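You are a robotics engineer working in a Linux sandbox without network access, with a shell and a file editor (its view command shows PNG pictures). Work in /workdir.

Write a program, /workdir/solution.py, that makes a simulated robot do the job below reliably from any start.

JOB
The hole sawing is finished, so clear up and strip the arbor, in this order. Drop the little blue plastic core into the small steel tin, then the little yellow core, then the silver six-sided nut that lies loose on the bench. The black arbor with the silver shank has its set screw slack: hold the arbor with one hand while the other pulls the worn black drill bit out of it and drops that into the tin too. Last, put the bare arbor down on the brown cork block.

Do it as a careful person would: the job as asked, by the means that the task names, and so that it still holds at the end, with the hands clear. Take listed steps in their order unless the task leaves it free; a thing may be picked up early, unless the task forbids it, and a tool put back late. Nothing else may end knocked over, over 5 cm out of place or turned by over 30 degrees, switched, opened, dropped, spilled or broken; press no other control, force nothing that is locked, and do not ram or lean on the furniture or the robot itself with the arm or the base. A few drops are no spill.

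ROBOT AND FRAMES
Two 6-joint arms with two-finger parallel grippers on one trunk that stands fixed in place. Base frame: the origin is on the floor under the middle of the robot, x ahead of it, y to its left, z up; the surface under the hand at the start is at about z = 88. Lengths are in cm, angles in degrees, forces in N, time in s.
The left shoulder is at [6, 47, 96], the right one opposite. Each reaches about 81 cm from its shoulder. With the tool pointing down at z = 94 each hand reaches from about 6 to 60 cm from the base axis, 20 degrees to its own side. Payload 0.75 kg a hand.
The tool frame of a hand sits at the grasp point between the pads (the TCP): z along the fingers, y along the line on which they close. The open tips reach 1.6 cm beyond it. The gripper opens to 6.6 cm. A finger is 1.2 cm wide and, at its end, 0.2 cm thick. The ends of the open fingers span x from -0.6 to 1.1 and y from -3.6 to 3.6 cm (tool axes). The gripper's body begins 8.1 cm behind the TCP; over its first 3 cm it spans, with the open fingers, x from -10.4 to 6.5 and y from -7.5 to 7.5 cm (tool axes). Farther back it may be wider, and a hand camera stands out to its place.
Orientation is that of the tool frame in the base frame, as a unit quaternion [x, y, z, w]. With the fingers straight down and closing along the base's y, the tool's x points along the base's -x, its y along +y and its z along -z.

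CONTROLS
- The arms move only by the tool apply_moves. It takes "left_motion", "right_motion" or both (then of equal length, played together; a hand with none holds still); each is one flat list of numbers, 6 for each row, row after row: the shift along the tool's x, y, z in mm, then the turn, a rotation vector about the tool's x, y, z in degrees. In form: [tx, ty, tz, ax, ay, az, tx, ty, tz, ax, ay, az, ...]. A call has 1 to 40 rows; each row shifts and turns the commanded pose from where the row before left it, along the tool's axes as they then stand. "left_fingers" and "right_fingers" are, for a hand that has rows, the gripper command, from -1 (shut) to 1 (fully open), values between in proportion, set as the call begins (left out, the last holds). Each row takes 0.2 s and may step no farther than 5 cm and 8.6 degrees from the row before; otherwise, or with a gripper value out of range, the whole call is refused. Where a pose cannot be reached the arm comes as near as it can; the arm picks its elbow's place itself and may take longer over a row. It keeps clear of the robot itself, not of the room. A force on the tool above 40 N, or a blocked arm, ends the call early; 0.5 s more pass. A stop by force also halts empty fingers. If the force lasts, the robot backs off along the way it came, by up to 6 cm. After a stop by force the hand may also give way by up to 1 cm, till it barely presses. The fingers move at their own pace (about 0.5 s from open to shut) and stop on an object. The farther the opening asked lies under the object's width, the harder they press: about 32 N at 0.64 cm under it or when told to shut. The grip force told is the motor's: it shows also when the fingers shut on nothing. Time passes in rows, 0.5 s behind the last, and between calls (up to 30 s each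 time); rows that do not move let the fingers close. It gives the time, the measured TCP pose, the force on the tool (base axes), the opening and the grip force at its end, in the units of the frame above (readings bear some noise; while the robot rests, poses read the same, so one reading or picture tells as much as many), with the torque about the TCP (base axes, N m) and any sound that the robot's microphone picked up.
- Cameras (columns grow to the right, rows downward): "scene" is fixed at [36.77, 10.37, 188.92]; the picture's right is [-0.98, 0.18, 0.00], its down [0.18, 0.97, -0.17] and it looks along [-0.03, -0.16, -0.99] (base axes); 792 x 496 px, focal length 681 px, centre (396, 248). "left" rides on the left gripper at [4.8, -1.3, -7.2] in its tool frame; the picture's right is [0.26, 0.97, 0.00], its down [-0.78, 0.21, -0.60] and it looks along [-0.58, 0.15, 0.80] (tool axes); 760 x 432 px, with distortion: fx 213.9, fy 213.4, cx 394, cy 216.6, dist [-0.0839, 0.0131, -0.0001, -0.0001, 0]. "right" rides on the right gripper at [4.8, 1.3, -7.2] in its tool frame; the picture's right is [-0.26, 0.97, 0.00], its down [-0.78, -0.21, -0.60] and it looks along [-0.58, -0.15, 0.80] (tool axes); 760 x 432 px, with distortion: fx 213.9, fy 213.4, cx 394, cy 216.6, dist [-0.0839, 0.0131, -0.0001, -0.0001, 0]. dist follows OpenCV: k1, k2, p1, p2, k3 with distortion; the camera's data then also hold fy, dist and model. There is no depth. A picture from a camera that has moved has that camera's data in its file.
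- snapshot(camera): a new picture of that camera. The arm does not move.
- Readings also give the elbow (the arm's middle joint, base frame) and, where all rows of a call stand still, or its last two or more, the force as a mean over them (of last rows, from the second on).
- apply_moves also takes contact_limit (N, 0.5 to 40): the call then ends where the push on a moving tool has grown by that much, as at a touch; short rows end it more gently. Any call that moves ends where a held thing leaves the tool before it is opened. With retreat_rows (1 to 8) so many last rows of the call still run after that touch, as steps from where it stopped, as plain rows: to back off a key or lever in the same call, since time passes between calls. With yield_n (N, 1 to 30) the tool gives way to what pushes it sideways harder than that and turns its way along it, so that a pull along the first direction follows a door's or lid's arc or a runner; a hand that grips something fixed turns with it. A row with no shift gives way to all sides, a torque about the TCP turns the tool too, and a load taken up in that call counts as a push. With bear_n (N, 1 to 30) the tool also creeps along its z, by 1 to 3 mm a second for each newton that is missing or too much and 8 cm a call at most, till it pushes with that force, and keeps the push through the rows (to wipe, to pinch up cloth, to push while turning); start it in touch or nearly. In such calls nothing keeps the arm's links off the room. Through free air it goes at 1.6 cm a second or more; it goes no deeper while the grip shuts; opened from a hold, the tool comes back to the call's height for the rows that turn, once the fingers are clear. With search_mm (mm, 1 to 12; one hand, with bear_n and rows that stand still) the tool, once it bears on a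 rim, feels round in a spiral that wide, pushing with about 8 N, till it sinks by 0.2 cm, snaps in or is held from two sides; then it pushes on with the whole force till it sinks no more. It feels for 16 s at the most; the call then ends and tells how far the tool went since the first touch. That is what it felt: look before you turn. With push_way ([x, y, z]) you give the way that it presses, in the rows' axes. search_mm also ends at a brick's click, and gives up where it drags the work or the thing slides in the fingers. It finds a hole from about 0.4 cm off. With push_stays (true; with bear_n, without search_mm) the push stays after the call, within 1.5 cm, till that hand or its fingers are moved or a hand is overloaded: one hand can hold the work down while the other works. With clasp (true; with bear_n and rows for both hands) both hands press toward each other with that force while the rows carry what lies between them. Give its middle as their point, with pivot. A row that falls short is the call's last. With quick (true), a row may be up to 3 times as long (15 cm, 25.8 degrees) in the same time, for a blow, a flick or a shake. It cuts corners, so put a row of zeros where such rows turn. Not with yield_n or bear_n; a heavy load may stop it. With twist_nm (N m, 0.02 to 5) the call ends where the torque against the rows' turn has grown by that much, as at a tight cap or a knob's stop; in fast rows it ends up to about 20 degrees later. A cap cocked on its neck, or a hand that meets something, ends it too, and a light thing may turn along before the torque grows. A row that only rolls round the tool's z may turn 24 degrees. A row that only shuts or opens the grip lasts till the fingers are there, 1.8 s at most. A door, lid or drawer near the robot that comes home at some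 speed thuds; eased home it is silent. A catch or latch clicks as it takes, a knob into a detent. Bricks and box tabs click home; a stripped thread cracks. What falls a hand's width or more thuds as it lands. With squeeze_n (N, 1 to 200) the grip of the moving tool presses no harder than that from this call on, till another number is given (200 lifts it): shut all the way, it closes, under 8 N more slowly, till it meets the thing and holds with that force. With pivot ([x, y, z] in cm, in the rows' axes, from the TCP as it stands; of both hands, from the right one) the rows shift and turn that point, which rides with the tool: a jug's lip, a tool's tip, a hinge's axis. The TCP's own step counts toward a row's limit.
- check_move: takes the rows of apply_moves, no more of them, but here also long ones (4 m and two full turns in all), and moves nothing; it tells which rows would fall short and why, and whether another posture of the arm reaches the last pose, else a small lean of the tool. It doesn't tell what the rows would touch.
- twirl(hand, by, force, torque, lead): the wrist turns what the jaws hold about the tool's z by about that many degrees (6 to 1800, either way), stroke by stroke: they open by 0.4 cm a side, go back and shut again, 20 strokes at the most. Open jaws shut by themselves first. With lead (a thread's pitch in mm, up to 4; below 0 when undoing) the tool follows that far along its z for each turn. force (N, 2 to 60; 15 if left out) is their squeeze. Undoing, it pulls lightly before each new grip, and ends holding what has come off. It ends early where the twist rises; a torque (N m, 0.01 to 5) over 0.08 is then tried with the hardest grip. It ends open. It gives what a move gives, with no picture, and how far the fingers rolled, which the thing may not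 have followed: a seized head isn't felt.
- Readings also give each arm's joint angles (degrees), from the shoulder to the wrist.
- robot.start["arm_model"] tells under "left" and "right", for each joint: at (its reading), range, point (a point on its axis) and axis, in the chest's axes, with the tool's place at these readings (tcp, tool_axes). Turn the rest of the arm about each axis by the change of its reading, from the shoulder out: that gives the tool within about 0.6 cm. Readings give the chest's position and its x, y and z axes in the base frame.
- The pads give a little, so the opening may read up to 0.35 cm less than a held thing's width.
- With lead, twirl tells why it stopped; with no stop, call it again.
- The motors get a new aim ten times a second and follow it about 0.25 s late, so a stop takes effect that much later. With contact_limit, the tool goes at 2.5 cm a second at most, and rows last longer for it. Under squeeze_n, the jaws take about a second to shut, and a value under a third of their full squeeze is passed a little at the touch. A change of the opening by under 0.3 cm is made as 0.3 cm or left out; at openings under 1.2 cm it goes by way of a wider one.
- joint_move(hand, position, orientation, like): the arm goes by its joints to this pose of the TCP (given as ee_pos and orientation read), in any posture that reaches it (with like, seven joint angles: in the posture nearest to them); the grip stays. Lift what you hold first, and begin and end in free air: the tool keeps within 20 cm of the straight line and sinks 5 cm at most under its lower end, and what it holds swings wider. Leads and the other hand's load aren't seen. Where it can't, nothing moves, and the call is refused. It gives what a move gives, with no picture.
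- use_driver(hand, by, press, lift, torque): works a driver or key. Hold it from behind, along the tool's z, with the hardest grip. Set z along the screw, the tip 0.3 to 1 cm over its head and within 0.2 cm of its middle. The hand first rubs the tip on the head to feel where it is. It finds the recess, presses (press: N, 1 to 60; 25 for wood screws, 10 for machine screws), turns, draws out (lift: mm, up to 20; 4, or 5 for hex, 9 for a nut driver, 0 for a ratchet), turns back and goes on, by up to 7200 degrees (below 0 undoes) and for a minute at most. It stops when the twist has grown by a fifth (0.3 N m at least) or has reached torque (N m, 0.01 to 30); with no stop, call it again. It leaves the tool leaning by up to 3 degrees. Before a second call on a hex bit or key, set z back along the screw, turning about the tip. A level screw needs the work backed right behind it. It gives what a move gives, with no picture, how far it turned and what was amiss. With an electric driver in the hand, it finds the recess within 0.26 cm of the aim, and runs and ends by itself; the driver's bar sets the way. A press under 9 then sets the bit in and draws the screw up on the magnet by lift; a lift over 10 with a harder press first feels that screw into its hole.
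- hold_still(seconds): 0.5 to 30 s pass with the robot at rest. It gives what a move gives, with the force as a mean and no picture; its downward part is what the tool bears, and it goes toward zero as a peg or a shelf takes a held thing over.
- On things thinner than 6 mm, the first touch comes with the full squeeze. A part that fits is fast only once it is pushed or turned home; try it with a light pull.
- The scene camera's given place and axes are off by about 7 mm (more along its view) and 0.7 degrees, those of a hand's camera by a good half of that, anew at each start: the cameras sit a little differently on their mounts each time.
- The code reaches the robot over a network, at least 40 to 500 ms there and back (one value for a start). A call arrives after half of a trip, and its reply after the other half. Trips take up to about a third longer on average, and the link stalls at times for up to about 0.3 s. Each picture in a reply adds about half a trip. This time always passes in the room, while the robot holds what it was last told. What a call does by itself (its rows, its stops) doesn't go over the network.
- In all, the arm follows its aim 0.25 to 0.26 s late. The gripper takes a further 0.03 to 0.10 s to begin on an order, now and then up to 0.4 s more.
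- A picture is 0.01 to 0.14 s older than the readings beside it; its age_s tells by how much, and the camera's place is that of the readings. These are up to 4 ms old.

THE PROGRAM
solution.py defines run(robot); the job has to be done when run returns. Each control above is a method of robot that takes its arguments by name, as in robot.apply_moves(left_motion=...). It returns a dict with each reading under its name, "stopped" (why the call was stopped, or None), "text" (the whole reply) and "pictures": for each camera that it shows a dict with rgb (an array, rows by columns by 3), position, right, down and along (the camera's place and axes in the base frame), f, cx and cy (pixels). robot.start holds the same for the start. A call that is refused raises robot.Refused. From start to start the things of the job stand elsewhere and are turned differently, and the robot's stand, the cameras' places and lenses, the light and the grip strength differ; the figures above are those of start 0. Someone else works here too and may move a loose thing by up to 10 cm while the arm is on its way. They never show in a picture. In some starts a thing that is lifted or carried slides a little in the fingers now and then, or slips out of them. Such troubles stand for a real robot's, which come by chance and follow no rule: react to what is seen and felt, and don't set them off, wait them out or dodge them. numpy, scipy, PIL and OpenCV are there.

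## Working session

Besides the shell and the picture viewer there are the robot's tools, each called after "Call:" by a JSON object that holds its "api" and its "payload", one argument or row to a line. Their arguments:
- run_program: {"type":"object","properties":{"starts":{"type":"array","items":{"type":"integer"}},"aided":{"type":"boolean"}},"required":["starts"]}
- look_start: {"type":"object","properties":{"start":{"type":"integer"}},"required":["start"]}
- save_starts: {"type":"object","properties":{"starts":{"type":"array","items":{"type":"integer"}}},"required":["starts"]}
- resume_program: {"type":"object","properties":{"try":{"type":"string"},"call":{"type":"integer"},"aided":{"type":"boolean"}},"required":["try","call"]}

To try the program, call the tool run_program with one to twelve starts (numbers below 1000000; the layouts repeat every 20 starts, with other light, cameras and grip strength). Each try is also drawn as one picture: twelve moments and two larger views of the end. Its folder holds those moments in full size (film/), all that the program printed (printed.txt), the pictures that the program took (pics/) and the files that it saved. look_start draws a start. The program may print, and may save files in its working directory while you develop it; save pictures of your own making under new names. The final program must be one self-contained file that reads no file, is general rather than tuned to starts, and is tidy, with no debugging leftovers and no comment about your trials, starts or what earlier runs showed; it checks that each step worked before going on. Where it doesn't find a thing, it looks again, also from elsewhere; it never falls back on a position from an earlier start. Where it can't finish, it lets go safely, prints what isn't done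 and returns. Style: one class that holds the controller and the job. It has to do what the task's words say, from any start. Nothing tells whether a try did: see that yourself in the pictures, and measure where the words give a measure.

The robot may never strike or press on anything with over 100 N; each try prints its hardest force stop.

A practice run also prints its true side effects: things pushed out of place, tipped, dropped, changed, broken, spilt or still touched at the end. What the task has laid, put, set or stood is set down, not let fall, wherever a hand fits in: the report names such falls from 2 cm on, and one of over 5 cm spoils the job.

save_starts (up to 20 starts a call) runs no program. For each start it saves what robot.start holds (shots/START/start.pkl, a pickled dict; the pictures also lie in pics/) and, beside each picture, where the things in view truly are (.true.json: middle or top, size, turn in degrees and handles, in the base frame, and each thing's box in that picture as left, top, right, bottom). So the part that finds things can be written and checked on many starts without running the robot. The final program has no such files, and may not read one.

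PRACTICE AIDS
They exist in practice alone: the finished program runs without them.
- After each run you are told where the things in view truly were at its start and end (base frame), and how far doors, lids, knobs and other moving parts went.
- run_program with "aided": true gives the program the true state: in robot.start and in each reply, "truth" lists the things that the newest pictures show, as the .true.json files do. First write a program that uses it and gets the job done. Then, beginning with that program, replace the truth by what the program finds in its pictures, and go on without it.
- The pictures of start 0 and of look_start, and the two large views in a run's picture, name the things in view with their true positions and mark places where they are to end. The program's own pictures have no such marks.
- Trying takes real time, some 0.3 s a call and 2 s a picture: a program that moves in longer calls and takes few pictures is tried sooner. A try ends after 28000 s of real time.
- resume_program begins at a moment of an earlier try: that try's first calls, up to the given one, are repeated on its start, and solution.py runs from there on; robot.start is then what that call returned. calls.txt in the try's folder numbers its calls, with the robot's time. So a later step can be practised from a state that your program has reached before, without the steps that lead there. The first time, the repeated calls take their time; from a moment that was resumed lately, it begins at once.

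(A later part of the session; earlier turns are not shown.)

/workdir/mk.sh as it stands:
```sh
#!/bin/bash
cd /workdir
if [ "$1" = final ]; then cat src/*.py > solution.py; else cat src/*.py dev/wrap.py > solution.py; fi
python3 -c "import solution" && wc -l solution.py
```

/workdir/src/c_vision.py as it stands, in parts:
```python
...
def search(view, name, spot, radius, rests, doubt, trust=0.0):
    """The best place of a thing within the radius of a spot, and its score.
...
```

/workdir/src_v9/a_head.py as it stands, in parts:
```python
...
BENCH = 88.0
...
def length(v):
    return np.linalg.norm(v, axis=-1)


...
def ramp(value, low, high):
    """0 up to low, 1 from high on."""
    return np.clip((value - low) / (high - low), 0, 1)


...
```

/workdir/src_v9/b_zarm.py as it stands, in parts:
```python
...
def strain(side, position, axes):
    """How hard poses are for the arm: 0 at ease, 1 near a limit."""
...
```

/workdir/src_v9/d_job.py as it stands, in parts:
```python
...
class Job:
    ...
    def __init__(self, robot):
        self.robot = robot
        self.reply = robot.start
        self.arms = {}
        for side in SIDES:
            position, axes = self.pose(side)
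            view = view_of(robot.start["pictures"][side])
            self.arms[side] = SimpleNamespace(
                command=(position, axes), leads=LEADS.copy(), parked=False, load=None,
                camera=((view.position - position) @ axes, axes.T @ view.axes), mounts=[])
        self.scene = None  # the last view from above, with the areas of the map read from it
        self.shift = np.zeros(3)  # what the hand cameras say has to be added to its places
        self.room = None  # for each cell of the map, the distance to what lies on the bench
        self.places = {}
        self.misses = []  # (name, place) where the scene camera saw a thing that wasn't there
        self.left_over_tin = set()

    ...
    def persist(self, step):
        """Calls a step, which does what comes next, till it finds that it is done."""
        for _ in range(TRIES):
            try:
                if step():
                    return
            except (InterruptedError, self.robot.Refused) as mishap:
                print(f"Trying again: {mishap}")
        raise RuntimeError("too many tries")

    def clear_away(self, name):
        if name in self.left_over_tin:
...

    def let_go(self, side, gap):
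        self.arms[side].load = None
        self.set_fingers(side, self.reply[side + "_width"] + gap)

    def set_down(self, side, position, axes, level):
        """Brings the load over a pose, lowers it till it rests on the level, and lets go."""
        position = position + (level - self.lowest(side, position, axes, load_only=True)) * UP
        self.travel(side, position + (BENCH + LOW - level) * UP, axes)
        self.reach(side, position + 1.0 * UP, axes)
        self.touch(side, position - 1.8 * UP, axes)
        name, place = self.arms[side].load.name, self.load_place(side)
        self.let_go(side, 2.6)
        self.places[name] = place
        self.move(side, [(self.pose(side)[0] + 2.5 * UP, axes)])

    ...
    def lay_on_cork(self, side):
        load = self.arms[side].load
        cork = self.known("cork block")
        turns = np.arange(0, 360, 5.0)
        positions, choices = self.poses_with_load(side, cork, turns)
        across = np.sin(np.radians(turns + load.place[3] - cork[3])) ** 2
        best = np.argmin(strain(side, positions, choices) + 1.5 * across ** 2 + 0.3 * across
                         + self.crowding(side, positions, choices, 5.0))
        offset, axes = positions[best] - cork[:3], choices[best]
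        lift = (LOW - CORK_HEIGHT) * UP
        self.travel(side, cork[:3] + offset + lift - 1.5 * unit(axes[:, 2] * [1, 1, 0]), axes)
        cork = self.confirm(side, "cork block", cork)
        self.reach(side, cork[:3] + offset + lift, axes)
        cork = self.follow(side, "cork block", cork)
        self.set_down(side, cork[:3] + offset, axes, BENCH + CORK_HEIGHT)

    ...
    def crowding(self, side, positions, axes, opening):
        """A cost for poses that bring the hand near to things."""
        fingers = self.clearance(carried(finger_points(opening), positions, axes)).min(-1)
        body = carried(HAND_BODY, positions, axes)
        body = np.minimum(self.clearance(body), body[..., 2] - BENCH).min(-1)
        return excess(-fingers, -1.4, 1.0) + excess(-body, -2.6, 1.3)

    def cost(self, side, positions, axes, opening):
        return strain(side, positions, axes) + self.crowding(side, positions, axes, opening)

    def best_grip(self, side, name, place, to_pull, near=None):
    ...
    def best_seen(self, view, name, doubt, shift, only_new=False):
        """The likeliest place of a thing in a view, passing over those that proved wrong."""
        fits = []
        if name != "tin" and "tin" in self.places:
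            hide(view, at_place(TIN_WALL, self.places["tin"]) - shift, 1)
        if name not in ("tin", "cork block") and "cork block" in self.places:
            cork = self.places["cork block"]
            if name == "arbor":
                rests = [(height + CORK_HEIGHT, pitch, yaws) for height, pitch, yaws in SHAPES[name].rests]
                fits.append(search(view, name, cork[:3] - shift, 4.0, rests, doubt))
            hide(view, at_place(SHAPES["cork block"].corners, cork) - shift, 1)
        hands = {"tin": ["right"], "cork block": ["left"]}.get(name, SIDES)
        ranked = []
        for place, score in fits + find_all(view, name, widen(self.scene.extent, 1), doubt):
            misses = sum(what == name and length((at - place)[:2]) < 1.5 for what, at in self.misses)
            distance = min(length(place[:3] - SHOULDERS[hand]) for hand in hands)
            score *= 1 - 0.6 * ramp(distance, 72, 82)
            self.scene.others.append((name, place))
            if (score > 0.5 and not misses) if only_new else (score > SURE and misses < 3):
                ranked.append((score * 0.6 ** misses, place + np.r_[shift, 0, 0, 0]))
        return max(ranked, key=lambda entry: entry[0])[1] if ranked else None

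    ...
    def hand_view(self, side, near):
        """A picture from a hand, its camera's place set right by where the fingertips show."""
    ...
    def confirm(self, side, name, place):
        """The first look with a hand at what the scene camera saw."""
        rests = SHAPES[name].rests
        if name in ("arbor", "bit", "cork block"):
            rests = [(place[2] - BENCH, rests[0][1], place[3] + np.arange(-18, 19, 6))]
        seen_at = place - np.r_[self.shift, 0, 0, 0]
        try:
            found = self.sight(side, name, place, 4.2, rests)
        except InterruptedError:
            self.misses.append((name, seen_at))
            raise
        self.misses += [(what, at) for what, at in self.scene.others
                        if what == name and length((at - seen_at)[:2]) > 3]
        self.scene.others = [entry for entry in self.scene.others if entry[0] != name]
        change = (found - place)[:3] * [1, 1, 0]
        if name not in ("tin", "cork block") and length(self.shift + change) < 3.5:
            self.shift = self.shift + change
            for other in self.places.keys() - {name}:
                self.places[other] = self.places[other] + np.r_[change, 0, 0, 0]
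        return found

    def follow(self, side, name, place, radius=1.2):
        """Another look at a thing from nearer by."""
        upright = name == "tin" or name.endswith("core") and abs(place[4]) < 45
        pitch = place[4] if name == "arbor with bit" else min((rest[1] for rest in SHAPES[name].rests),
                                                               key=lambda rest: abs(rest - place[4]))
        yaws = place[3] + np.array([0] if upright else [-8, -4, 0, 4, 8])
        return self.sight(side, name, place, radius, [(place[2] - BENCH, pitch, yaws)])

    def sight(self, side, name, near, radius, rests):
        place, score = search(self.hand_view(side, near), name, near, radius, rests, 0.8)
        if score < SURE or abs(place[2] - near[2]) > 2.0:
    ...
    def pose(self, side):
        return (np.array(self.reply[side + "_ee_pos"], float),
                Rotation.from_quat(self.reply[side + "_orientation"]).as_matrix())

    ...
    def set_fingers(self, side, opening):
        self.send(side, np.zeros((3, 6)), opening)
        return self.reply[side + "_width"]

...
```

```bash
cd /workdir; python3 - <<'E'
p='src/d_job.py';s=open(p).read()
def rep(a,b,n=1):
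    global s
    assert s.count(a)==n,(a,s.count(a));s=s.replace(a,b)
rep('''parked=False, load=None,
                camera=((view.position - position) @ axes, axes.T @ view.axes), mounts=[])''','''parked=False, load=None,
                camera=((view.position - position) @ axes, axes.T @ view.axes), mounts=[], mishaps=[])''')
rep('''                print(f"Trying again: {mishap}")
''','''                print(f"Trying again: {mishap}")
                for side, arm in self.arms.items():
                    arm.mishaps.append(self.pose(side))
''')
rep('''    def let_go(self, side, gap):
        self.arms[side].load = None
        self.set_fingers(side, self.reply[side + "_width"] + gap)
''','''    def let_go(self, side, *gaps):
        self.arms[side].load, width = None, self.reply[side + "_width"]
        for gap in gaps:
            self.set_fingers(side, width + gap)
''')
rep("self.let_go(side, 2.6)","self.let_go(side, 0.6, 1.2, 1.9, 2.8)  # by steps, so that nothing starts to roll")
rep('''        best = np.argmin(strain(side, positions, choices) + 1.5 * across ** 2 + 0.3 * across
                         + self.crowding(side, positions, choices, 5.0))''','''        best = np.argmin(self.cost(side, positions, choices, 5.0) + 1.5 * across ** 2 + 0.3 * across)''')
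rep('''        return strain(side, positions, axes) + self.crowding(side, positions, axes, opening)
''','''        """A cost for poses that are hard to reach, near to things, or like one that ended in a mishap."""
        costs = strain(side, positions, axes) + self.crowding(side, positions, axes, opening)
        for position, bad in self.arms[side].mishaps:
            costs += 0.5 * np.exp(-5 * ((axes - bad) ** 2).sum((-1, -2)) - (length(positions - position) / 15) ** 2)
        return costs
''')
rep("score *= 1 - 0.6 * ramp(distance, 72, 82)",'score *= 1 - ramp(distance - (3 if name == "tin" else 0), 70.5, 76)')
rep('''            found = self.sight(side, name, place, 4.2, rests)''','''            found = self.sight(side, name, place, 4.2, rests, 0)''')
rep('''        return self.sight(side, name, place, radius, [(place[2] - BENCH, pitch, yaws)])

    def sight(self, side, name, near, radius, rests):
        place, score = search(self.hand_view(side, near), name, near, radius, rests, 0.8)''','''        trust = 0 if name == "arbor with bit" else 0.75
        return self.sight(side, name, place, radius, [(place[2] - BENCH, pitch, yaws)], trust)

    def sight(self, side, name, near, radius, rests, trust):
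        place, score = search(self.hand_view(side, near), name, near, radius, rests, 0.8, trust)''')
open(p,'w').write(s)
E
./mk.sh
```

```text
1225 solution.py
```

Call:
{"api": "run_program", "payload": {
  "starts": [1,5,6,7,8,9,10],
  "aided": true
}}

```text
start 1: the program ran to its end; ended at 295 s after 155 calls; force stops 0; side effects: none; picture: runs/010_start1/film.png
truly, at the start (base frame, cm): plastic core offcut middle [29.5, -10.3, 89.0], turned -113.0 degrees; small tin middle [49.9, -11.7, 91.0], turned -98.0 degrees; plastic core offcut middle [39.2, -0.7, 89.0], turned -7.0 degrees; arbor nut middle [25.8, 7.1, 88.3], turned 6.0 degrees; drill arbor middle [45.0, 6.0, 89.4], turned 0.0 degrees; worn pilot drill bit middle [45.0, 1.7, 90.2], turned 0.0 degrees; sanding block middle [37.2, 36.1, 89.5], turned 28.0 degrees; nut middle [49.6, -13.6, 88.8], turned -98.0 degrees; nut middle [51.7, -11.0, 88.8], turned -78.0 degrees; steel washer middle [55.0, 15.0, 88.1], turned -90.0 degrees; steel washer middle [56.2, 11.3, 88.1], turned -90.0 degrees; steel washer middle [55.0, 7.6, 88.1], turned -90.0 degrees; ball bearing middle [55.0, 34.0, 88.5], turned -90.0 degrees; loose bearing's inner race middle [55.0, 34.0, 88.5], turned to -0.0 degrees (shut 0.0, open 360.0); yellow carriage wheel middle [60.0, -19.0, 89.5], turned 0.0 degrees; fixings drawer middle [43.8, -16.0, 74.9], slid to 0.0 (shut 0.0, open 34.0)
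truly, at the end (base frame, cm): plastic core offcut middle [52.3, -13.2, 89.4], turned 8.0 degrees; small tin middle [50.1, -12.2, 91.0], turned -92.0 degrees; plastic core offcut middle [47.9, -13.2, 89.4], turned 136.0 degrees; arbor nut middle [50.1, -12.4, 89.2], turned -49.0 degrees; drill arbor middle [44.2, 18.7, 89.3], turned 2.0 degrees; worn pilot drill bit middle [51.8, -12.5, 92.6], turned 141.0 degrees; sanding block middle [37.2, 36.1, 89.5], turned 28.0 degrees; arbor set screw middle [45.0, 18.1, 90.6], turned to 540.0 degrees (shut 0.0, open 540.0); nut middle [50.1, -14.2, 88.8], turned -93.0 degrees; fixings drawer middle [43.8, -16.0, 74.9], slid to 0.0 (shut 0.0, open 34.0); nut middle [51.9, -11.2, 88.8], turned -70.0 degrees
truly, parts that move: loose bearing's inner race turns from 0 (shut) to 360 (open) degrees: -0 at the start, -0 to -0 on the way, -0 at the end; fixings drawer slides from 0 (shut) to 340 (open) mm: 0 at the start, 0 to 0 on the way, 0 at the end; arbor set screw turns from 0 (shut) to 540 (open) degrees: 540 at the start, 540 to 540 on the way, 540 at the end; sander switch turns from -13 (shut) to 13 (open) degrees: -13 at the start, -13 to -13 on the way, -13 at the end; sanding disc turns from 0 (shut) to 360 (open) degrees: 0 at the start, 0 to 0 on the way, 0 at the end; bit drawer slides from 0 (shut) to 340 (open) mm: 0 at the start, 0 to 0 on the way, 0 at the end
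Trying again: the right hand does not see the blue core where it was
Giving up: the cork block is nowhere to be seen. Not done: the arbor is not on the cork block.

start 5: the program ran to its end; ended at 267 s after 164 calls; force stops 1, the hardest at 46 N; side effects: none; picture: runs/010_start5/film.png
truly, at the start (base frame, cm): plastic core offcut middle [29.2, -21.6, 89.0], turned 64.0 degrees; small tin middle [53.2, -23.5, 91.0], turned 13.0 degrees; plastic core offcut middle [34.9, -5.2, 89.0], turned 172.0 degrees; arbor nut middle [32.4, -13.3, 88.3], turned -115.0 degrees; drill arbor middle [50.0, -9.0, 89.4], turned 0.0 degrees; worn pilot drill bit middle [50.0, -13.3, 90.2], turned 0.0 degrees; sanding block middle [48.5, 2.0, 89.5], turned 8.0 degrees; arbor set screw middle [50.0, -9.5, 90.9], turned to 540.0 degrees (shut 0.0, open 540.0); nut middle [51.9, -22.1, 88.8], turned 33.0 degrees; nut middle [52.6, -25.3, 88.8], turned 53.0 degrees; nut middle [55.1, -23.1, 88.8], turned 13.0 degrees; steel washer middle [60.0, 0.0, 88.1], turned -90.0 degrees; ball bearing middle [60.0, 19.0, 88.5], turned -90.0 degrees; loose bearing's inner race middle [60.0, 19.0, 88.5], turned to -0.0 degrees (shut 0.0, open 360.0); steel washer middle [61.2, -3.7, 88.1], turned -90.0 degrees; steel washer middle [60.0, -7.4, 88.1], turned -90.0 degrees
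truly, at the end (base frame, cm): plastic core offcut middle [53.4, -23.5, 89.3], turned 41.0 degrees; small tin middle [53.2, -23.5, 91.0], turned 13.0 degrees; plastic core offcut middle [52.5, -25.5, 90.1], turned -39.0 degrees; arbor nut middle [52.1, -22.8, 90.1], turned -94.0 degrees; drill arbor middle [48.2, 2.2, 92.3], turned 60.0 degrees; worn pilot drill bit middle [53.3, -23.6, 91.5], turned 121.0 degrees; sanding block middle [48.5, 2.0, 89.5], turned 8.0 degrees; arbor set screw middle [49.1, 2.5, 93.6], turned to 539.8 degrees (shut 0.0, open 540.0); nut middle [51.9, -22.1, 88.8], turned 33.0 degrees
truly, parts that move: arbor set screw turns from 0 (shut) to 540 (open) degrees: 540 at the start, 539.8 to 540 on the way, 539.8 at the end; loose bearing's inner race turns from 0 (shut) to 360 (open) degrees: -0 at the start, -0 to -0 on the way, -0 at the end; fixings drawer slides from 0 (shut) to 340 (open) mm: 0 at the start, 0 to 0 on the way, 0 at the end; bit drawer slides from 0 (shut) to 340 (open) mm: 0 at the start, 0 to 0 on the way, 0 at the end; drill vice handle turns from 0 (shut) to 1800 (open) degrees: 0 at the start, 0 to 0 on the way, 0 at the end
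Trying again: stopped in row 1 (right hand): the force on the tool passed its limit at 46 N (the readings are from after the stop); the commanded pose is now the measured one

start 6: the program ran to its end; ended at 244 s after 128 calls; force stops 0; side effects: none; picture: runs/010_start6/film.png
truly, at the start (base frame, cm): plastic core offcut middle [30.7, -13.2, 89.0], turned -97.0 degrees; small tin middle [50.0, -21.1, 91.0], turned 19.0 degrees; plastic core offcut middle [44.6, 3.8, 89.0], turned 161.0 degrees; arbor nut middle [39.0, -4.8, 88.3], turned 169.0 degrees; drill arbor middle [45.0, -4.0, 89.4], turned 0.0 degrees; worn pilot drill bit middle [45.0, -8.3, 90.2], turned 0.0 degrees; sanding block middle [39.2, 18.3, 89.5], turned 168.0 degrees; nut middle [48.6, -19.9, 88.8], turned 39.0 degrees; nut middle [49.6, -23.0, 88.8], turned 59.0 degrees; steel washer middle [55.0, 5.0, 88.1], turned -90.0 degrees; nut middle [51.8, -20.5, 88.8], turned 19.0 degrees; steel washer middle [55.0, -2.4, 88.1], turned -90.0 degrees; steel washer middle [56.2, 1.3, 88.1], turned -90.0 degrees; loose bearing's inner race middle [55.0, 24.0, 88.5], turned to -0.0 degrees (shut 0.0, open 360.0); ball bearing middle [55.0, 24.0, 88.5], turned -90.0 degrees; fixings drawer middle [43.8, -26.0, 74.9], slid to 0.0 (shut 0.0, open 34.0)
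truly, at the end (base frame, cm): plastic core offcut middle [48.0, -21.8, 89.4], turned 166.0 degrees; small tin middle [50.0, -21.1, 91.0], turned 19.0 degrees; plastic core offcut middle [49.8, -22.6, 90.2], turned 153.0 degrees; arbor nut middle [50.4, -19.1, 89.2], turned 158.0 degrees; drill arbor middle [39.4, 18.6, 92.3], turned 75.0 degrees; worn pilot drill bit middle [49.3, -21.4, 91.7], turned 173.0 degrees; sanding block middle [39.2, 18.3, 89.5], turned 168.0 degrees; arbor set screw middle [40.2, 19.1, 93.6], turned to 540.0 degrees (shut 0.0, open 540.0); nut middle [48.5, -19.9, 88.8], turned 39.0 degrees; nut middle [51.8, -20.5, 88.8], turned 19.0 degrees; bit drawer middle [43.8, 26.0, 74.9], slid to 0.0 (shut 0.0, open 34.0); fixings drawer middle [43.8, -26.0, 74.9], slid to 0.0 (shut 0.0, open 34.0)
truly, parts that move: loose bearing's inner race turns from 0 (shut) to 360 (open) degrees: -0 at the start, -0 to -0 on the way, -0 at the end; fixings drawer slides from 0 (shut) to 340 (open) mm: 0 at the start, 0 to 0 on the way, 0 at the end; bit drawer slides from 0 (shut) to 340 (open) mm: 0 at the start, 0 to 0 on the way, 0 at the end; arbor set screw turns from 0 (shut) to 540 (open) degrees: 540 at the start, 540 to 540 on the way, 540 at the end; drill vice handle turns from 0 (shut) to 1800 (open) degrees: 0 at the start, 0 to 0 on the way, 0 at the end; sanding disc turns from 0 (shut) to 360 (open) degrees: 0 at the start, 0 to 0 on the way, 0 at the end

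start 7: the program ran to its end; ended at 221 s after 139 calls; force stops 0; side effects: none; picture: runs/010_start7/film.png
truly, at the start (base frame, cm): plastic core offcut middle [37.6, -1.3, 89.0], turned -128.0 degrees; small tin middle [47.9, -22.4, 91.0], turned 115.0 degrees; plastic core offcut middle [38.6, -6.0, 89.0], turned 110.0 degrees; arbor nut middle [26.2, 2.4, 88.3], turned 4.0 degrees; drill arbor middle [45.0, -4.0, 89.4], turned 0.0 degrees; worn pilot drill bit middle [45.0, -8.3, 90.2], turned 0.0 degrees; sanding block middle [48.8, 14.4, 89.5], turned -35.0 degrees; nut middle [47.1, -20.7, 88.8], turned 115.0 degrees; nut middle [49.8, -22.6, 88.8], turned 155.0 degrees; steel washer middle [55.0, -2.4, 88.1], turned -90.0 degrees; steel washer middle [55.0, 5.0, 88.1], turned -90.0 degrees; yellow carriage wheel middle [60.0, -29.0, 89.5], turned 0.0 degrees; steel washer middle [56.2, 1.3, 88.1], turned -90.0 degrees; ball bearing middle [55.0, 24.0, 88.5], turned -90.0 degrees; loose bearing's inner race middle [55.0, 24.0, 88.5], turned to -0.0 degrees (shut 0.0, open 360.0); fixings drawer middle [43.8, -26.0, 74.9], slid to 0.0 (shut 0.0, open 34.0)
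truly, at the end (base frame, cm): plastic core offcut middle [49.4, -24.3, 89.4], turned 137.0 degrees; small tin middle [47.9, -22.4, 91.0], turned 115.0 degrees; plastic core offcut middle [45.7, -21.5, 89.7], turned -46.0 degrees; arbor nut middle [48.0, -22.7, 89.4], turned -87.0 degrees; drill arbor middle [48.8, 14.5, 92.3], turned 82.0 degrees; worn pilot drill bit middle [48.0, -22.7, 91.5], turned 149.0 degrees; sanding block middle [49.0, 15.1, 89.5], turned -35.0 degrees; nut middle [46.8, -24.0, 88.8], turned 136.0 degrees; arbor set screw middle [49.4, 13.7, 93.6], turned to 540.0 degrees (shut 0.0, open 540.0); nut middle [50.0, -22.6, 88.8], turned 152.0 degrees; fixings drawer middle [43.8, -26.0, 74.9], slid to 0.0 (shut 0.0, open 34.0); bit drawer middle [43.8, 26.0, 74.9], slid to 0.0 (shut 0.0, open 34.0)
truly, parts that move: loose bearing's inner race turns from 0 (shut) to 360 (open) degrees: -0 at the start, -0 to -0 on the way, -0 at the end; fixings drawer slides from 0 (shut) to 340 (open) mm: 0 at the start, 0 to 0 on the way, 0 at the end; bit drawer slides from 0 (shut) to 340 (open) mm: 0 at the start, 0 to 0 on the way, 0 at the end; arbor set screw turns from 0 (shut) to 540 (open) degrees: 540 at the start, 540 to 540 on the way, 540 at the end; drill vice handle turns from 0 (shut) to 1800 (open) degrees: 0 at the start, 0 to 0 on the way, 0 at the end

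start 8: the program ran to its end; ended at 263 s after 152 calls; force stops 0; side effects: none; picture: runs/010_start8/film.png
truly, at the start (base frame, cm): plastic core offcut middle [30.9, -7.5, 89.0], turned 83.0 degrees; small tin middle [57.1, -12.0, 91.0], turned -121.0 degrees; plastic core offcut middle [40.5, 7.5, 89.0], turned 107.0 degrees; arbor nut middle [36.0, -3.3, 88.3], turned -22.0 degrees; drill arbor middle [50.0, 1.0, 89.4], turned 0.0 degrees; worn pilot drill bit middle [50.0, -3.3, 90.2], turned 0.0 degrees; sanding block middle [33.4, 25.1, 89.5], turned 79.0 degrees; nut middle [56.2, -10.3, 88.8], turned -81.0 degrees; nut middle [56.1, -13.6, 88.8], turned -121.0 degrees; nut middle [59.0, -12.0, 88.8], turned -101.0 degrees; steel washer middle [60.0, 10.0, 88.1], turned -90.0 degrees; steel washer middle [60.0, 2.6, 88.1], turned -90.0 degrees; steel washer middle [61.2, 6.3, 88.1], turned -90.0 degrees; fixings drawer middle [48.8, -21.0, 74.9], slid to 0.0 (shut 0.0, open 34.0)
truly, at the end (base frame, cm): plastic core offcut middle [57.3, -10.5, 89.3], turned 128.0 degrees; small tin middle [56.0, -12.3, 91.0], turned -121.0 degrees; plastic core offcut middle [58.2, -12.9, 90.2], turned 57.0 degrees; arbor nut middle [55.7, -12.7, 89.3], turned -67.0 degrees; drill arbor middle [33.9, 24.4, 92.4], turned 175.0 degrees; worn pilot drill bit middle [55.0, -14.1, 92.8], turned 78.0 degrees; sanding block middle [33.4, 25.2, 89.5], turned 79.0 degrees; arbor set screw middle [34.0, 24.9, 93.9], turned to 540.0 degrees (shut 0.0, open 540.0)
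truly, parts that move: fixings drawer slides from 0 (shut) to 340 (open) mm: 0 at the start, 0 to 0 on the way, 0 at the end; arbor set screw turns from 0 (shut) to 540 (open) degrees: 540 at the start, 540 to 540 on the way, 540 at the end; loose bearing's inner race turns from 0 (shut) to 360 (open) degrees: -0 at the start, -0 to -0 on the way, -0 at the end; bit drawer slides from 0 (shut) to 340 (open) mm: 0 at the start, 0 to 0 on the way, 0 at the end
Trying again: the fingers did not close on the nut

start 9: the program ran to its end; ended at 311 s after 150 calls; force stops 1, the hardest at 43 N; side effects: none; picture: runs/010_start9/film.png
truly, at the start (base frame, cm): plastic core offcut middle [29.5, -11.1, 89.0], turned 68.0 degrees; small tin middle [53.7, -20.3, 91.0], turned -168.0 degrees; plastic core offcut middle [45.6, -0.1, 89.0], turned 78.0 degrees; arbor nut middle [37.9, 10.4, 88.3], turned -77.0 degrees; drill arbor middle [50.0, 1.0, 89.4], turned 0.0 degrees; worn pilot drill bit middle [50.0, -3.3, 90.2], turned 0.0 degrees; sanding block middle [37.6, 21.4, 89.5], turned -123.0 degrees; nut middle [51.8, -20.7, 88.8], turned -168.0 degrees; nut middle [55.0, -21.7, 88.8], turned -148.0 degrees; steel washer middle [60.0, 10.0, 88.1], turned -90.0 degrees; yellow carriage wheel middle [65.0, -24.0, 89.5], turned 0.0 degrees; steel washer middle [60.0, 2.6, 88.1], turned -90.0 degrees; fixings drawer middle [48.8, -21.0, 74.9], slid to 0.0 (shut 0.0, open 34.0); steel washer middle [61.2, 6.3, 88.1], turned -90.0 degrees; ball bearing middle [60.0, 29.0, 88.5], turned -90.0 degrees
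truly, at the end (base frame, cm): plastic core offcut middle [55.5, -20.0, 89.3], turned 67.0 degrees; small tin middle [53.7, -20.3, 91.0], turned -168.0 degrees; plastic core offcut middle [53.2, -22.4, 89.3], turned 95.0 degrees; arbor nut middle [53.4, -20.4, 89.8], turned -67.0 degrees; drill arbor middle [36.8, 20.8, 92.3], turned 137.0 degrees; worn pilot drill bit middle [52.3, -20.4, 92.0], turned 146.0 degrees; sanding block middle [37.6, 21.4, 89.5], turned -123.0 degrees; arbor set screw middle [36.7, 21.8, 93.6], turned to 540.0 degrees (shut 0.0, open 540.0); nut middle [51.6, -20.6, 88.8], turned -168.0 degrees
truly, parts that move: fixings drawer slides from 0 (shut) to 340 (open) mm: 0 at the start, 0 to 0 on the way, 0 at the end; arbor set screw turns from 0 (shut) to 540 (open) degrees: 540 at the start, 540 to 540 on the way, 540 at the end; drill vice handle turns from 0 (shut) to 1800 (open) degrees: 0 at the start, 0 to 0 on the way, 0 at the end; drill vice jaw slides from 0 (shut) to 20 (open) mm: 0 at the start, 0 to 0 on the way, 0 at the end; bit drawer slides from 0 (shut) to 340 (open) mm: 0 at the start, 0 to 0 on the way, 0 at the end; loose bearing's inner race turns from 0 (shut) to 360 (open) degrees: -0 at the start, -0 to -0 on the way, -0 at the end
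Trying again: stopped in row 1 (right hand): the force on the tool passed its limit at 43 N (the readings are from after the stop); the commanded pose is now the measured one
Trying again: the left hand does not see the cork block where it was

start 10: the program ran to its end; ended at 216 s after 129 calls; force stops 0; side effects: none; picture: runs/010_start10/film.png
truly, at the start (base frame, cm): plastic core offcut middle [42.2, -15.6, 89.0], turned 134.0 degrees; small tin middle [53.9, -20.2, 91.0], turned 129.0 degrees; plastic core offcut middle [35.2, -11.4, 89.0], turned -109.0 degrees; arbor nut middle [30.4, 4.6, 88.3], turned 56.0 degrees; drill arbor middle [50.0, 1.0, 89.4], turned 0.0 degrees; worn pilot drill bit middle [50.0, -3.3, 90.2], turned 0.0 degrees; sanding block middle [36.6, 24.0, 89.5], turned -135.0 degrees; arbor set screw middle [50.0, 0.5, 90.9], turned to 540.0 degrees (shut 0.0, open 540.0); nut middle [52.7, -18.7, 88.8], turned 129.0 degrees; nut middle [53.2, -22.0, 88.8], turned 149.0 degrees; nut middle [55.8, -19.9, 88.8], turned 169.0 degrees; steel washer middle [60.0, 10.0, 88.1], turned -90.0 degrees; steel washer middle [60.0, 2.6, 88.1], turned -90.0 degrees; steel washer middle [61.2, 6.3, 88.1], turned -90.0 degrees; yellow carriage wheel middle [65.0, -24.0, 89.5], turned 0.0 degrees; ball bearing middle [60.0, 29.0, 88.5], turned -90.0 degrees
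truly, at the end (base frame, cm): plastic core offcut middle [55.4, -22.2, 89.4], turned -41.0 degrees; small tin middle [53.9, -20.2, 91.0], turned 129.0 degrees; plastic core offcut middle [51.5, -20.7, 89.4], turned 147.0 degrees; arbor nut middle [55.0, -20.0, 89.3], turned -109.0 degrees; drill arbor middle [36.7, 23.8, 92.3], turned 143.0 degrees; worn pilot drill bit middle [52.2, -19.9, 92.6], turned 102.0 degrees; sanding block middle [36.6, 24.0, 89.5], turned -135.0 degrees; arbor set screw middle [37.7, 23.9, 93.6], turned to 540.0 degrees (shut 0.0, open 540.0); nut middle [52.7, -18.7, 88.8], turned 129.0 degrees; nut middle [53.2, -22.0, 88.8], turned 149.0 degrees
truly, parts that move: arbor set screw turns from 0 (shut) to 540 (open) degrees: 540 at the start, 540 to 540 on the way, 540 at the end; fixings drawer slides from 0 (shut) to 340 (open) mm: 0 at the start, 0 to 0 on the way, 0 at the end; drill vice handle turns from 0 (shut) to 1800 (open) degrees: 0 at the start, 0 to 0 on the way, 0 at the end; bit drawer slides from 0 (shut) to 340 (open) mm: 0 at the start, 0 to 0 on the way, 0 at the end; loose bearing's inner race turns from 0 (shut) to 360 (open) degrees: -0 at the start, -0 to -0 on the way, -0 at the end
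```

```bash
cd /workdir; python3 dev/summ.py 010 | cut -c1-220; grep -n "" runs/010_start1/dev.txt | sed -n '1,6p;/lay_on_cork/,$p' | cut -c1-190 | head -50
```

```text
010_start1 end t=295 calls 155  F26 bit r1.7 z4.6 arbor r18.7 z5.2 relays 0 min {'blue ': 0.0, 'tin': 0.6, 'yelloe': 0.64, 'nut': 0.48, 'arbor': 0.7, 'arbor bit': 0.62}
  !! sight the right hand does not see the blue core where it was | 7 sight blue core 0.00 like 0.00 [29.1 -6.8 89.2  0.   0.4 -0. ] d [-0.5  4.4  0.2] err [-3.3 -4.2  0.2]
  122 t=219 look_around cork block Fmax 0
  133 t=250 look_around cork block Fmax 0
010_start10 end t=216 calls 129  F27 bit r1.7 z4.6 arbor r0.2 z2.8 relays 0 min {'blue ': 0.78, 'tin': 0.72, 'yelloe': 0.82, 'nut': 0.69, 'arbor': 0.66, 'arbor bit': 0.56, 'cork ': 0.77}
  39 best_release right   -> [ 53.3 -21.5  94.7] yaw 70 lean 15 strain 0.00 crowd 1.07
  76 best_grip left arbor   -> [50.   1.2 90.1] yaw -89 lean 40 strain 0.34 crowd 2.72
  78 best_grip left arbor   -> [49.8  1.1 89.3] yaw -89 lean 40 strain 0.27 crowd 2.72
010_start5 end t=267 calls 164  F32 bit r0.1 z3.5 arbor r0.4 z2.8 relays 1 min {'blue ': 0.81, 'tin': 0.72, 'yelloe': 0.88, 'nut': 0.76, 'arbor': 0.54, 'arbor bit': 0.51, 'cork ': 0.78}
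  STOP 14 stopped in row 1 (right hand): the force on the tool passed its limit at 46 N (the readings are from after the stop); the commanded pose is no
  !! take_hold stopped in row 1 (right hand): the force on the tool passed its limit at 46 N | STOP 14 stopped in row 1 (right hand): the force on the tool
010_start6 end t=244 calls 128  F26 bit r0.8 z3.7 arbor r0.4 z2.8 relays 0 min {'blue ': 0.81, 'tin': 0.51, 'yelloe': 0.65, 'nut': 0.88, 'arbor': 0.7, 'arbor bit': 0.56, 'cork ': 0.75}
010_start7 end t=220 calls 139  F26 bit r0.3 z3.5 arbor r0.6 z2.8 relays 0 min {'blue ': 0.69, 'tin': 0.68, 'yelloe': 0.88, 'nut': 0.7, 'arbor': 0.64, 'arbor bit': 0.61, 'cork ': 0.8}
010_start8 end t=263 calls 152  F26 bit r2.1 z4.8 arbor r0.9 z2.9 relays 0 min {'blue ': 0.75, 'tin': 0.76, 'yelloe': 0.78, 'nut': 0.69, 'arbor': 0.69, 'arbor bit': 0.59, 'cork ': 0.72}
  16 best_release right   -> [ 56.  -11.3  95.4] yaw -0 lean 45 strain 0.00 crowd 1.14
  40 best_release right   -> [ 56.4 -13.4  95.4] yaw 70 lean 45 strain 0.00 crowd 1.07
  !! take_hold the fingers did not close on the nut | 66 t=109 take_hold right nut Fmax 11
010_start9 end t=310 calls 150  F28 bit r1.4 z4.0 arbor r1.0 z2.8 relays 0 min {'blue ': 0.83, 'tin': 0.68, 'yelloe': 0.78, 'nut': 0.85, 'arbor': 0.65, 'arbor bit': 0.55, 'cork ': 0.36}
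  STOP 15 stopped in row 1 (right hand): the force on the tool passed its limit at 43 N (the readings are from after the stop); the commanded pose is no
  !! take_hold stopped in row 1 (right hand): the force on the tool passed its limit at 43 N | STOP 15 stopped in row 1 (right hand): the force on the tool
  124 t=245 look_around cork block Fmax 0
  !! sight the left hand does not see the cork block where it was | 128 sight cork block 0.36 like 1.00 [32.4  2.5 90.5 89.8  0.4 -0.6] d [ 2.2  3.8 -0.2] err [ -5.2 -18.9  -0.5]
1:0 t=0 survey blue core Fmax 0
2:   5 all tin [('0.98', [56, 43]), ('0.83', [50, -12]), ('0.55', [68, 42]), ('0.22', [57, -39])] err [ 5.9 54.9  0. ]
3:   5 all cork block [('0.97', [37, 36]), ('0.53', [59, -18]), ('0.29', [68, -42])] err [-0.1 -0.3 -0. ]
4:   5 all blue core [('0.85', [30, -11])] err [ 0.1 -0.9  0. ]
5:5 t=11 pick right blue core Fmax 16
6:5 t=11 best_grip right blue core Fmax 0
114:121 t=219 lay_on_cork left Fmax 9
115:121 t=219 survey cork block Fmax 0
116:   122 all tin [('0.53', [68, 42]), ('0.48', [55, 41]), ('0.21', [57, -39])] err [18.3 54.6  0. ]
117:122 t=219 look_around cork block Fmax 0
118:   124 all cork block [('0.42', [60, -18]), ('0.27', [25, -24])] err [ 22.8 -53.9   0.1]
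119:   128 all cork block [('0.36', [63, 31]), ('0.36', [55, -18]), ('0.25', [41, 33])] err [25.9 -4.7 -0.3]
120:   130 all cork block [('0.35', [56, -43]), ('0.22', [45, -33])] err [ 18.5 -79.    0.2]
121:132 t=250 survey cork block Fmax 26
122:   133 all cork block [('0.49', [58, -21]), ('0.31', [25, -32]), ('0.27', [69, -39])] err [ 20.9 -56.7  -0. ]
123:133 t=250 look_around cork block Fmax 0
124:   135 all cork block [('0.38', [60, -19])] err [ 23.  -55.4   0.2]
125:   139 all cork block [('0.38', [65, 32]), ('0.34', [55, -18]), ('0.28', [41, 33]), ('0.14', [34, 10])] err [28.  -4.4 -0. ]
126:   141 all cork block [('0.21', [59, -42]), ('0.18', [74, -39])] err [ 22.  -78.6  -0. ]
127:143 t=276 free_spot left Fmax 26
128:   -> [44.  17.9 89.8] yaw -85 lean 30 strain 0.00 crowd 0.00
129:143 t=276 set_down left Fmax 0
130:146 t=280 touch left Fmax 16
131:   at [43.8 17.9 90.5] w 2.27 [-0.2  0.   0.6]
132:148 t=282 let_go left Fmax 14
133:end t=295 calls 155 mounts {'left': [0.95], 'right': [0.94, 0.89, 0.9, 0.76, 0.9, 0.95, 0.93, 0.85, 0.87, 0.94, 0.92, 0.85, 0.87]} [([50.1, -12.2, 91.0], 0), ([51.8, -12.5, 92.6], 42), (
```

View /workdir/runs/010_start1/pics/000_scene.png

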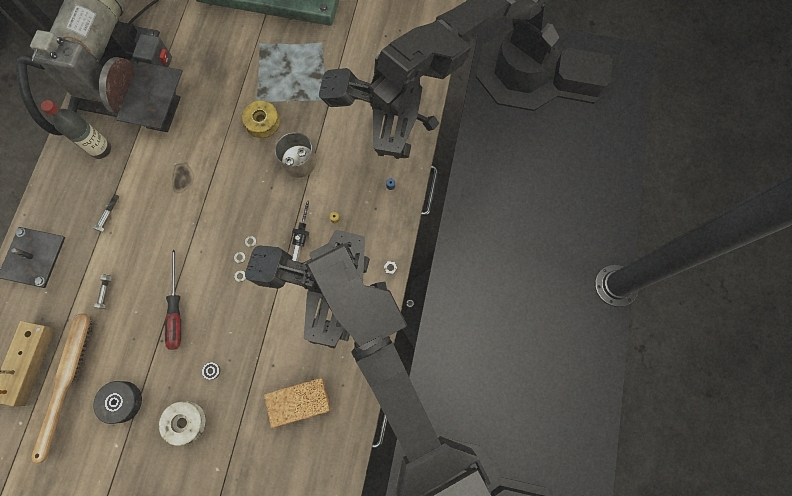

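```bash
cd /workdir; sed -n 1,26p runs/010_start5/dev.txt | cut -c1-190; echo; sed -n 1,26p runs/010_start9/dev.txt | cut -c1-190; grep -n "" runs/010_start9/dev.txt | sed -n '/pull_bit/,$p' | cut -c1-190 | tail -n +8;  echo; sed -n '/pick right nut/,+24p' runs/010_start8/dev.txt | cut -c1-190; sed -n 8,16p runs/010_start5/calls.txt
```

```text
0 t=0 survey blue core Fmax 0
   5 all tin [('0.73', [52, -21]), ('0.21', [58, -52])] err [-0.9  2.1  0. ]
   5 all cork block [('0.92', [47, 4]), ('0.34', [63, -34]), ('0.34', [74, -51]), ('0.30', [30, -44])] err [-1.3  2.2  0. ]
   5 all blue core [('0.88', [28, -20])] err [-1.2  2.  -0. ]
5 t=10 pick right blue core Fmax 14
5 t=10 best_grip right blue core Fmax 0
   -> [ 27.8 -19.6  89.8] yaw -180 lean 10 strain 0.00 crowd 0.02
   7 sight blue core 0.86 like 1.00 [ 29.6 -22.4  88.3   0.    1.5  -2. ] d [ 1.6 -2.7 -0.7] err [ 0.4 -0.8 -0.7]
7 t=19 best_grip right blue core Fmax 16
   -> [ 29.4 -22.4  89.1] yaw -180 lean 10 strain 0.00 crowd 0.02
   9 sight blue core 0.85 like 1.00 [ 29.2 -22.2  88.    0.    1.1  -0.7] d [-0.4  0.2 -0.2] err [ 0.  -0.6 -1. ]
   11 sight blue core 0.81 like 1.00 [ 29.2 -22.   88.    0.    0.7  -1. ] d [-0.1  0.1 -0. ] err [-0.  -0.4 -1. ]
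13 t=25 take_hold right blue core Fmax 32
STOP 14 stopped in row 1 (right hand): the force on the tool passed its limit at 46 N (the readings are from after the stop); the commanded pose is now the measured one
!! take_hold stopped in row 1 (right hand): the force on the tool passed its limit at 46 N (the readings are from after the stop); the commanded pose is now the measured one
15 t=28 survey blue core Fmax 4
   18 all blue core [('0.87', [28, -20])] err [-1.2  2.  -0. ]
18 t=34 pick right blue core Fmax 10
18 t=34 best_grip right blue core Fmax 0
   -> [ 30.  -22.5  89.7] yaw 0 lean -10 strain 0.00 crowd 0.12
   20 sight blue core 0.96 like 1.00 [ 29.5 -22.7  88.9   0.   -1.   -0.9] d [-0.1 -0.3 -0.1] err [ 0.3 -1.  -0.1]
20 t=42 best_grip right blue core Fmax 14
   -> [ 29.9 -22.7  89.6] yaw 0 lean -10 strain 0.00 crowd 0.12
   23 sight blue core 0.97 like 1.00 [ 29.4 -22.6  88.7  -0.   -0.6  -2. ] d [-0.   0.1 -0.2] err [ 0.2 -0.9 -0.3]
   25 sight blue core 0.96 like 1.00 [ 29.4 -22.4  88.7  -0.   -0.8  -1.2] d [-0.   0.2 -0. ] err [ 0.2 -0.7 -0.3]
27 t=48 take_hold right blue core Fmax 17

0 t=0 survey blue core Fmax 0
   5 all tin [('0.79', [52, -20]), ('0.37', [54, -33]), ('0.23', [59, -44])] err [-1.8  0.1 -0. ]
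   5 all cork block [('0.94', [35, 21]), ('0.47', [62, -26]), ('0.27', [71, -44]), ('0.16', [47, -11])] err [-2.4 -0.1  0. ]
   5 all blue core [('0.83', [27, -12])] err [-2.3 -0.4  0. ]
5 t=12 pick right blue core Fmax 14
5 t=12 best_grip right blue core Fmax 0
   -> [ 27.1 -11.5  89.8] yaw -180 lean 10 strain 0.00 crowd 0.00
   7 sight blue core 0.89 like 1.00 [ 29.4 -11.7  88.4  -0.    4.8  -0.1] d [ 2.2 -0.2 -0.6] err [-0.1 -0.6 -0.6]
7 t=21 best_grip right blue core Fmax 19
   -> [ 29.2 -11.7  89.2] yaw 180 lean 10 strain 0.00 crowd 0.00
   9 sight blue core 0.88 like 1.00 [ 29.4 -11.5  88.1  -0.    1.   -0.4] d [-0.   0.2 -0.3] err [-0.1 -0.4 -0.9]
   12 sight blue core 0.85 like 1.00 [ 29.4 -11.4  88.1  -0.    0.7  -0.7] d [0. 0. 0.] err [-0.1 -0.3 -0.9]
14 t=30 take_hold right blue core Fmax 26
STOP 15 stopped in row 1 (right hand): the force on the tool passed its limit at 43 N (the readings are from after the stop); the commanded pose is now the measured one
!! take_hold stopped in row 1 (right hand): the force on the tool passed its limit at 43 N (the readings are from after the stop); the commanded pose is now the measured one
16 t=33 survey blue core Fmax 6
   19 all blue core [('0.83', [27, -12])] err [-2.3 -0.4  0. ]
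19 t=40 pick right blue core Fmax 13
19 t=40 best_grip right blue core Fmax 0
   -> [ 29.8 -12.   89.8] yaw 0 lean -0 strain 0.00 crowd 0.16
   21 sight blue core 0.84 like 1.00 [ 29.5 -12.2  88.9  -0.   -0.3  -0.7] d [ 0.  -0.2 -0.1] err [-0.1 -0.8 -0.1]
21 t=49 best_grip right blue core Fmax 18
   -> [ 29.8 -12.2  89.7] yaw -0 lean -0 strain 0.00 crowd 0.16
   24 sight blue core 0.84 like 1.00 [ 29.7 -12.1  89.    0.   -0.9  -1.6] d [0.1 0.1 0.1] err [ 0.1 -0.7 -0. ]
   26 sight blue core 0.83 like 1.00 [ 29.8 -12.1  88.9   0.    0.9  -1.5] d [ 0.1  0.  -0.1] err [ 0.2 -0.7 -0.1]
27 t=57 take_hold right blue core Fmax 10
100:   at [43.5 -6.9 91.5] w 0.45 [1.9 0.  1.9]
101:111 t=218 free_spot left Fmax 19
102:   -> [48.  18.1 94.2] yaw -87 lean 40 strain 0.00 crowd 0.00
103:112 t=221 drop_in_tin right Fmax 19
104:112 t=221 best_release right Fmax 0
105:   -> [ 54.7 -19.8  97.6] yaw 60 lean 55 strain 0.00 crowd 0.00
106:   114 sight tin 0.86 like 1.00 [ 53.6 -20.   93.8  -0.    2.3  -0.2] d [-0.9  0.3 -0.2] err [-0.1  0.3 -0.2]
107:   116 sight tin 0.84 like 1.00 [ 53.6 -19.8  93.9  -0.    2.5   0.4] d [0.  0.1 0.1] err [-0.1  0.5 -0.1]
108:   118 sight tin 0.90 like 0.77 [ 53.9 -19.9  94.    0.    2.4   1.6] d [ 0.3 -0.1  0.1] err [0.2 0.4 0. ]
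109:118 t=234 let_go right Fmax 19
110:120 t=238 survey bit Fmax 10
111:   123 all cork block [('0.34', [61, -25]), ('0.30', [29, -38]), ('0.19', [74, -44]), ('0.16', [47, -12])] err [ 23.2 -46.4  -0. ]
112:   123 all bit [('0.21', [77, -6])] err [24.8 14.7 -3.7]
113:123 t=245 lay_on_cork left Fmax 13
114:123 t=245 survey cork block Fmax 0
115:   124 all cork block [('0.46', [62, -26]), ('0.30', [29, -37]), ('0.22', [74, -44]), ('0.22', [47, -12])] err [ 24.2 -47.5   0. ]
116:124 t=245 look_around cork block Fmax 0
117:   126 all cork block [('0.54', [61, -27]), ('0.47', [30, -1]), ('0.17', [44, -17]), ('0.16', [45, -34])] err [ 23.2 -48.1  -0.4]
118:   128 sight cork block 0.36 like 1.00 [32.4  2.5 90.5 89.8  0.4 -0.6] d [ 2.2  3.8 -0.2] err [ -5.2 -18.9  -0.5]
119:!! sight the left hand does not see the cork block where it was
120:128 t=261 lay_on_cork left Fmax 16
121:128 t=261 survey cork block Fmax 0
122:130 t=266 free_spot left Fmax 11
123:   -> [48.1 18.1 94.2] yaw -117 lean 40 strain 0.00 crowd 0.00
124:   132 all cork block [('0.79', [35, 21]), ('0.46', [62, -26]), ('0.23', [73, -44]), ('0.12', [47, -13])] err [-2.2 -0.   0. ]
125:   135 sight cork block 0.82 like 1.00 [37.  22.  90.1 57.9  2.5 -0. ] d [-0.9  0.8 -0.9] err [-0.6  0.6 -0.9]
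126:   138 sight cork block 0.71 like 1.00 [37.  22.  90.1 58.2  2.2  0.6] d [-0.1 -0.  -0. ] err [-0.6  0.6 -0.9]
127:138 t=286 set_down left Fmax 22
128:140 t=290 touch left Fmax 11
129:   at [36.9 21.7 94. ] w 2.41 [-0.1  0.   0.9]
130:142 t=292 let_go left Fmax 4
131:147 t=302 survey arbor Fmax 9
132:   150 all arbor [('0.43', [49, -22]), ('0.40', [68, -40]), ('0.35', [76, -8])] err [ 12.2 -42.7  -2.8]
133:end t=310 calls 150 mounts {'left': [0.94], 'right': [0.35, 0.97, 0.97, 0.88, 0.94, 0.96]} [([53.7, -20.3, 91.0], 0), ([52.3, -20.4, 92.0], 43), ([37.6, 21.4, 89.5], 0), ([36.8, 20.8, 92

54 t=88 pick right nut Fmax 0
54 t=88 best_grip right nut Fmax 0
   -> [36.5 -3.1 89.6] yaw 38 lean 10 strain 0.00 crowd 0.00
   56 sight nut 0.88 like 1.00 [36.4 -3.1 88.1 37.3 -3.2 -0.6] d [ 0.   0.1 -0.6] err [ 0.4  0.2 -0.6]
56 t=99 best_grip right nut Fmax 20
   -> [36.5 -3.  89. ] yaw 37 lean 10 strain 0.00 crowd 0.00
   59 sight nut 0.83 like 1.00 [36.1 -3.2 88.6 36.6  0.   0.3] d [-0.4 -0.2  0.5] err [ 0.1  0.1 -0. ]
   62 sight nut 0.80 like 1.00 [36.  -3.3 88.7 36.6 -0.3 -0.8] d [-0.1 -0.1  0.1] err [ 0.  -0.   0.1]
64 t=107 touch right Fmax 20
   at [36.3 -3.  90.5] w 4.56 [36.1 -3.3 88.9]
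66 t=109 take_hold right nut Fmax 11
!! take_hold the fingers did not close on the nut
68 t=112 survey nut Fmax 11
   71 all nut [('0.98', [35, -3])] err [-1.3  0.8  0. ]
71 t=118 pick right nut Fmax 12
71 t=118 best_grip right nut Fmax 0
   -> [36.4 -3.  89.6] yaw 98 lean 10 strain 0.00 crowd 0.00
   73 sight nut 0.83 like 1.00 [36.2 -2.7 88.  37.4 -1.6  1.6] d [-0.3  0.4 -0.7] err [ 0.2  0.6 -0.7]
73 t=126 best_grip right nut Fmax 20
   -> [36.2 -2.6 88.9] yaw 97 lean 10 strain 0.00 crowd 0.00
   76 sight nut 0.78 like 1.00 [36.1 -3.1 88.5 36.6 -1.   2.8] d [-0.1 -0.4  0.6] err [ 0.1  0.2 -0.1]
   78 sight nut 0.69 like 1.00 [36.1 -3.3 88.7 37.  -0.9  1. ] d [-0.  -0.1  0.2] err [0.1 0.  0.1]
79 t=132 touch right Fmax 8
   at [36.2 -3.1 89.8] w 4.64 [36.1 -3.2 88.8]
83 t=136 take_hold right nut Fmax 21
8 21.6 s apply_moves
9 21.7 s snapshot
10 23.0 s apply_moves
11 23.1 s snapshot
12 24.2 s apply_moves
13 25.2 s apply_moves
14 26.0 s apply_moves
15 27.6 s hold_still
16 33.3 s apply_moves
```

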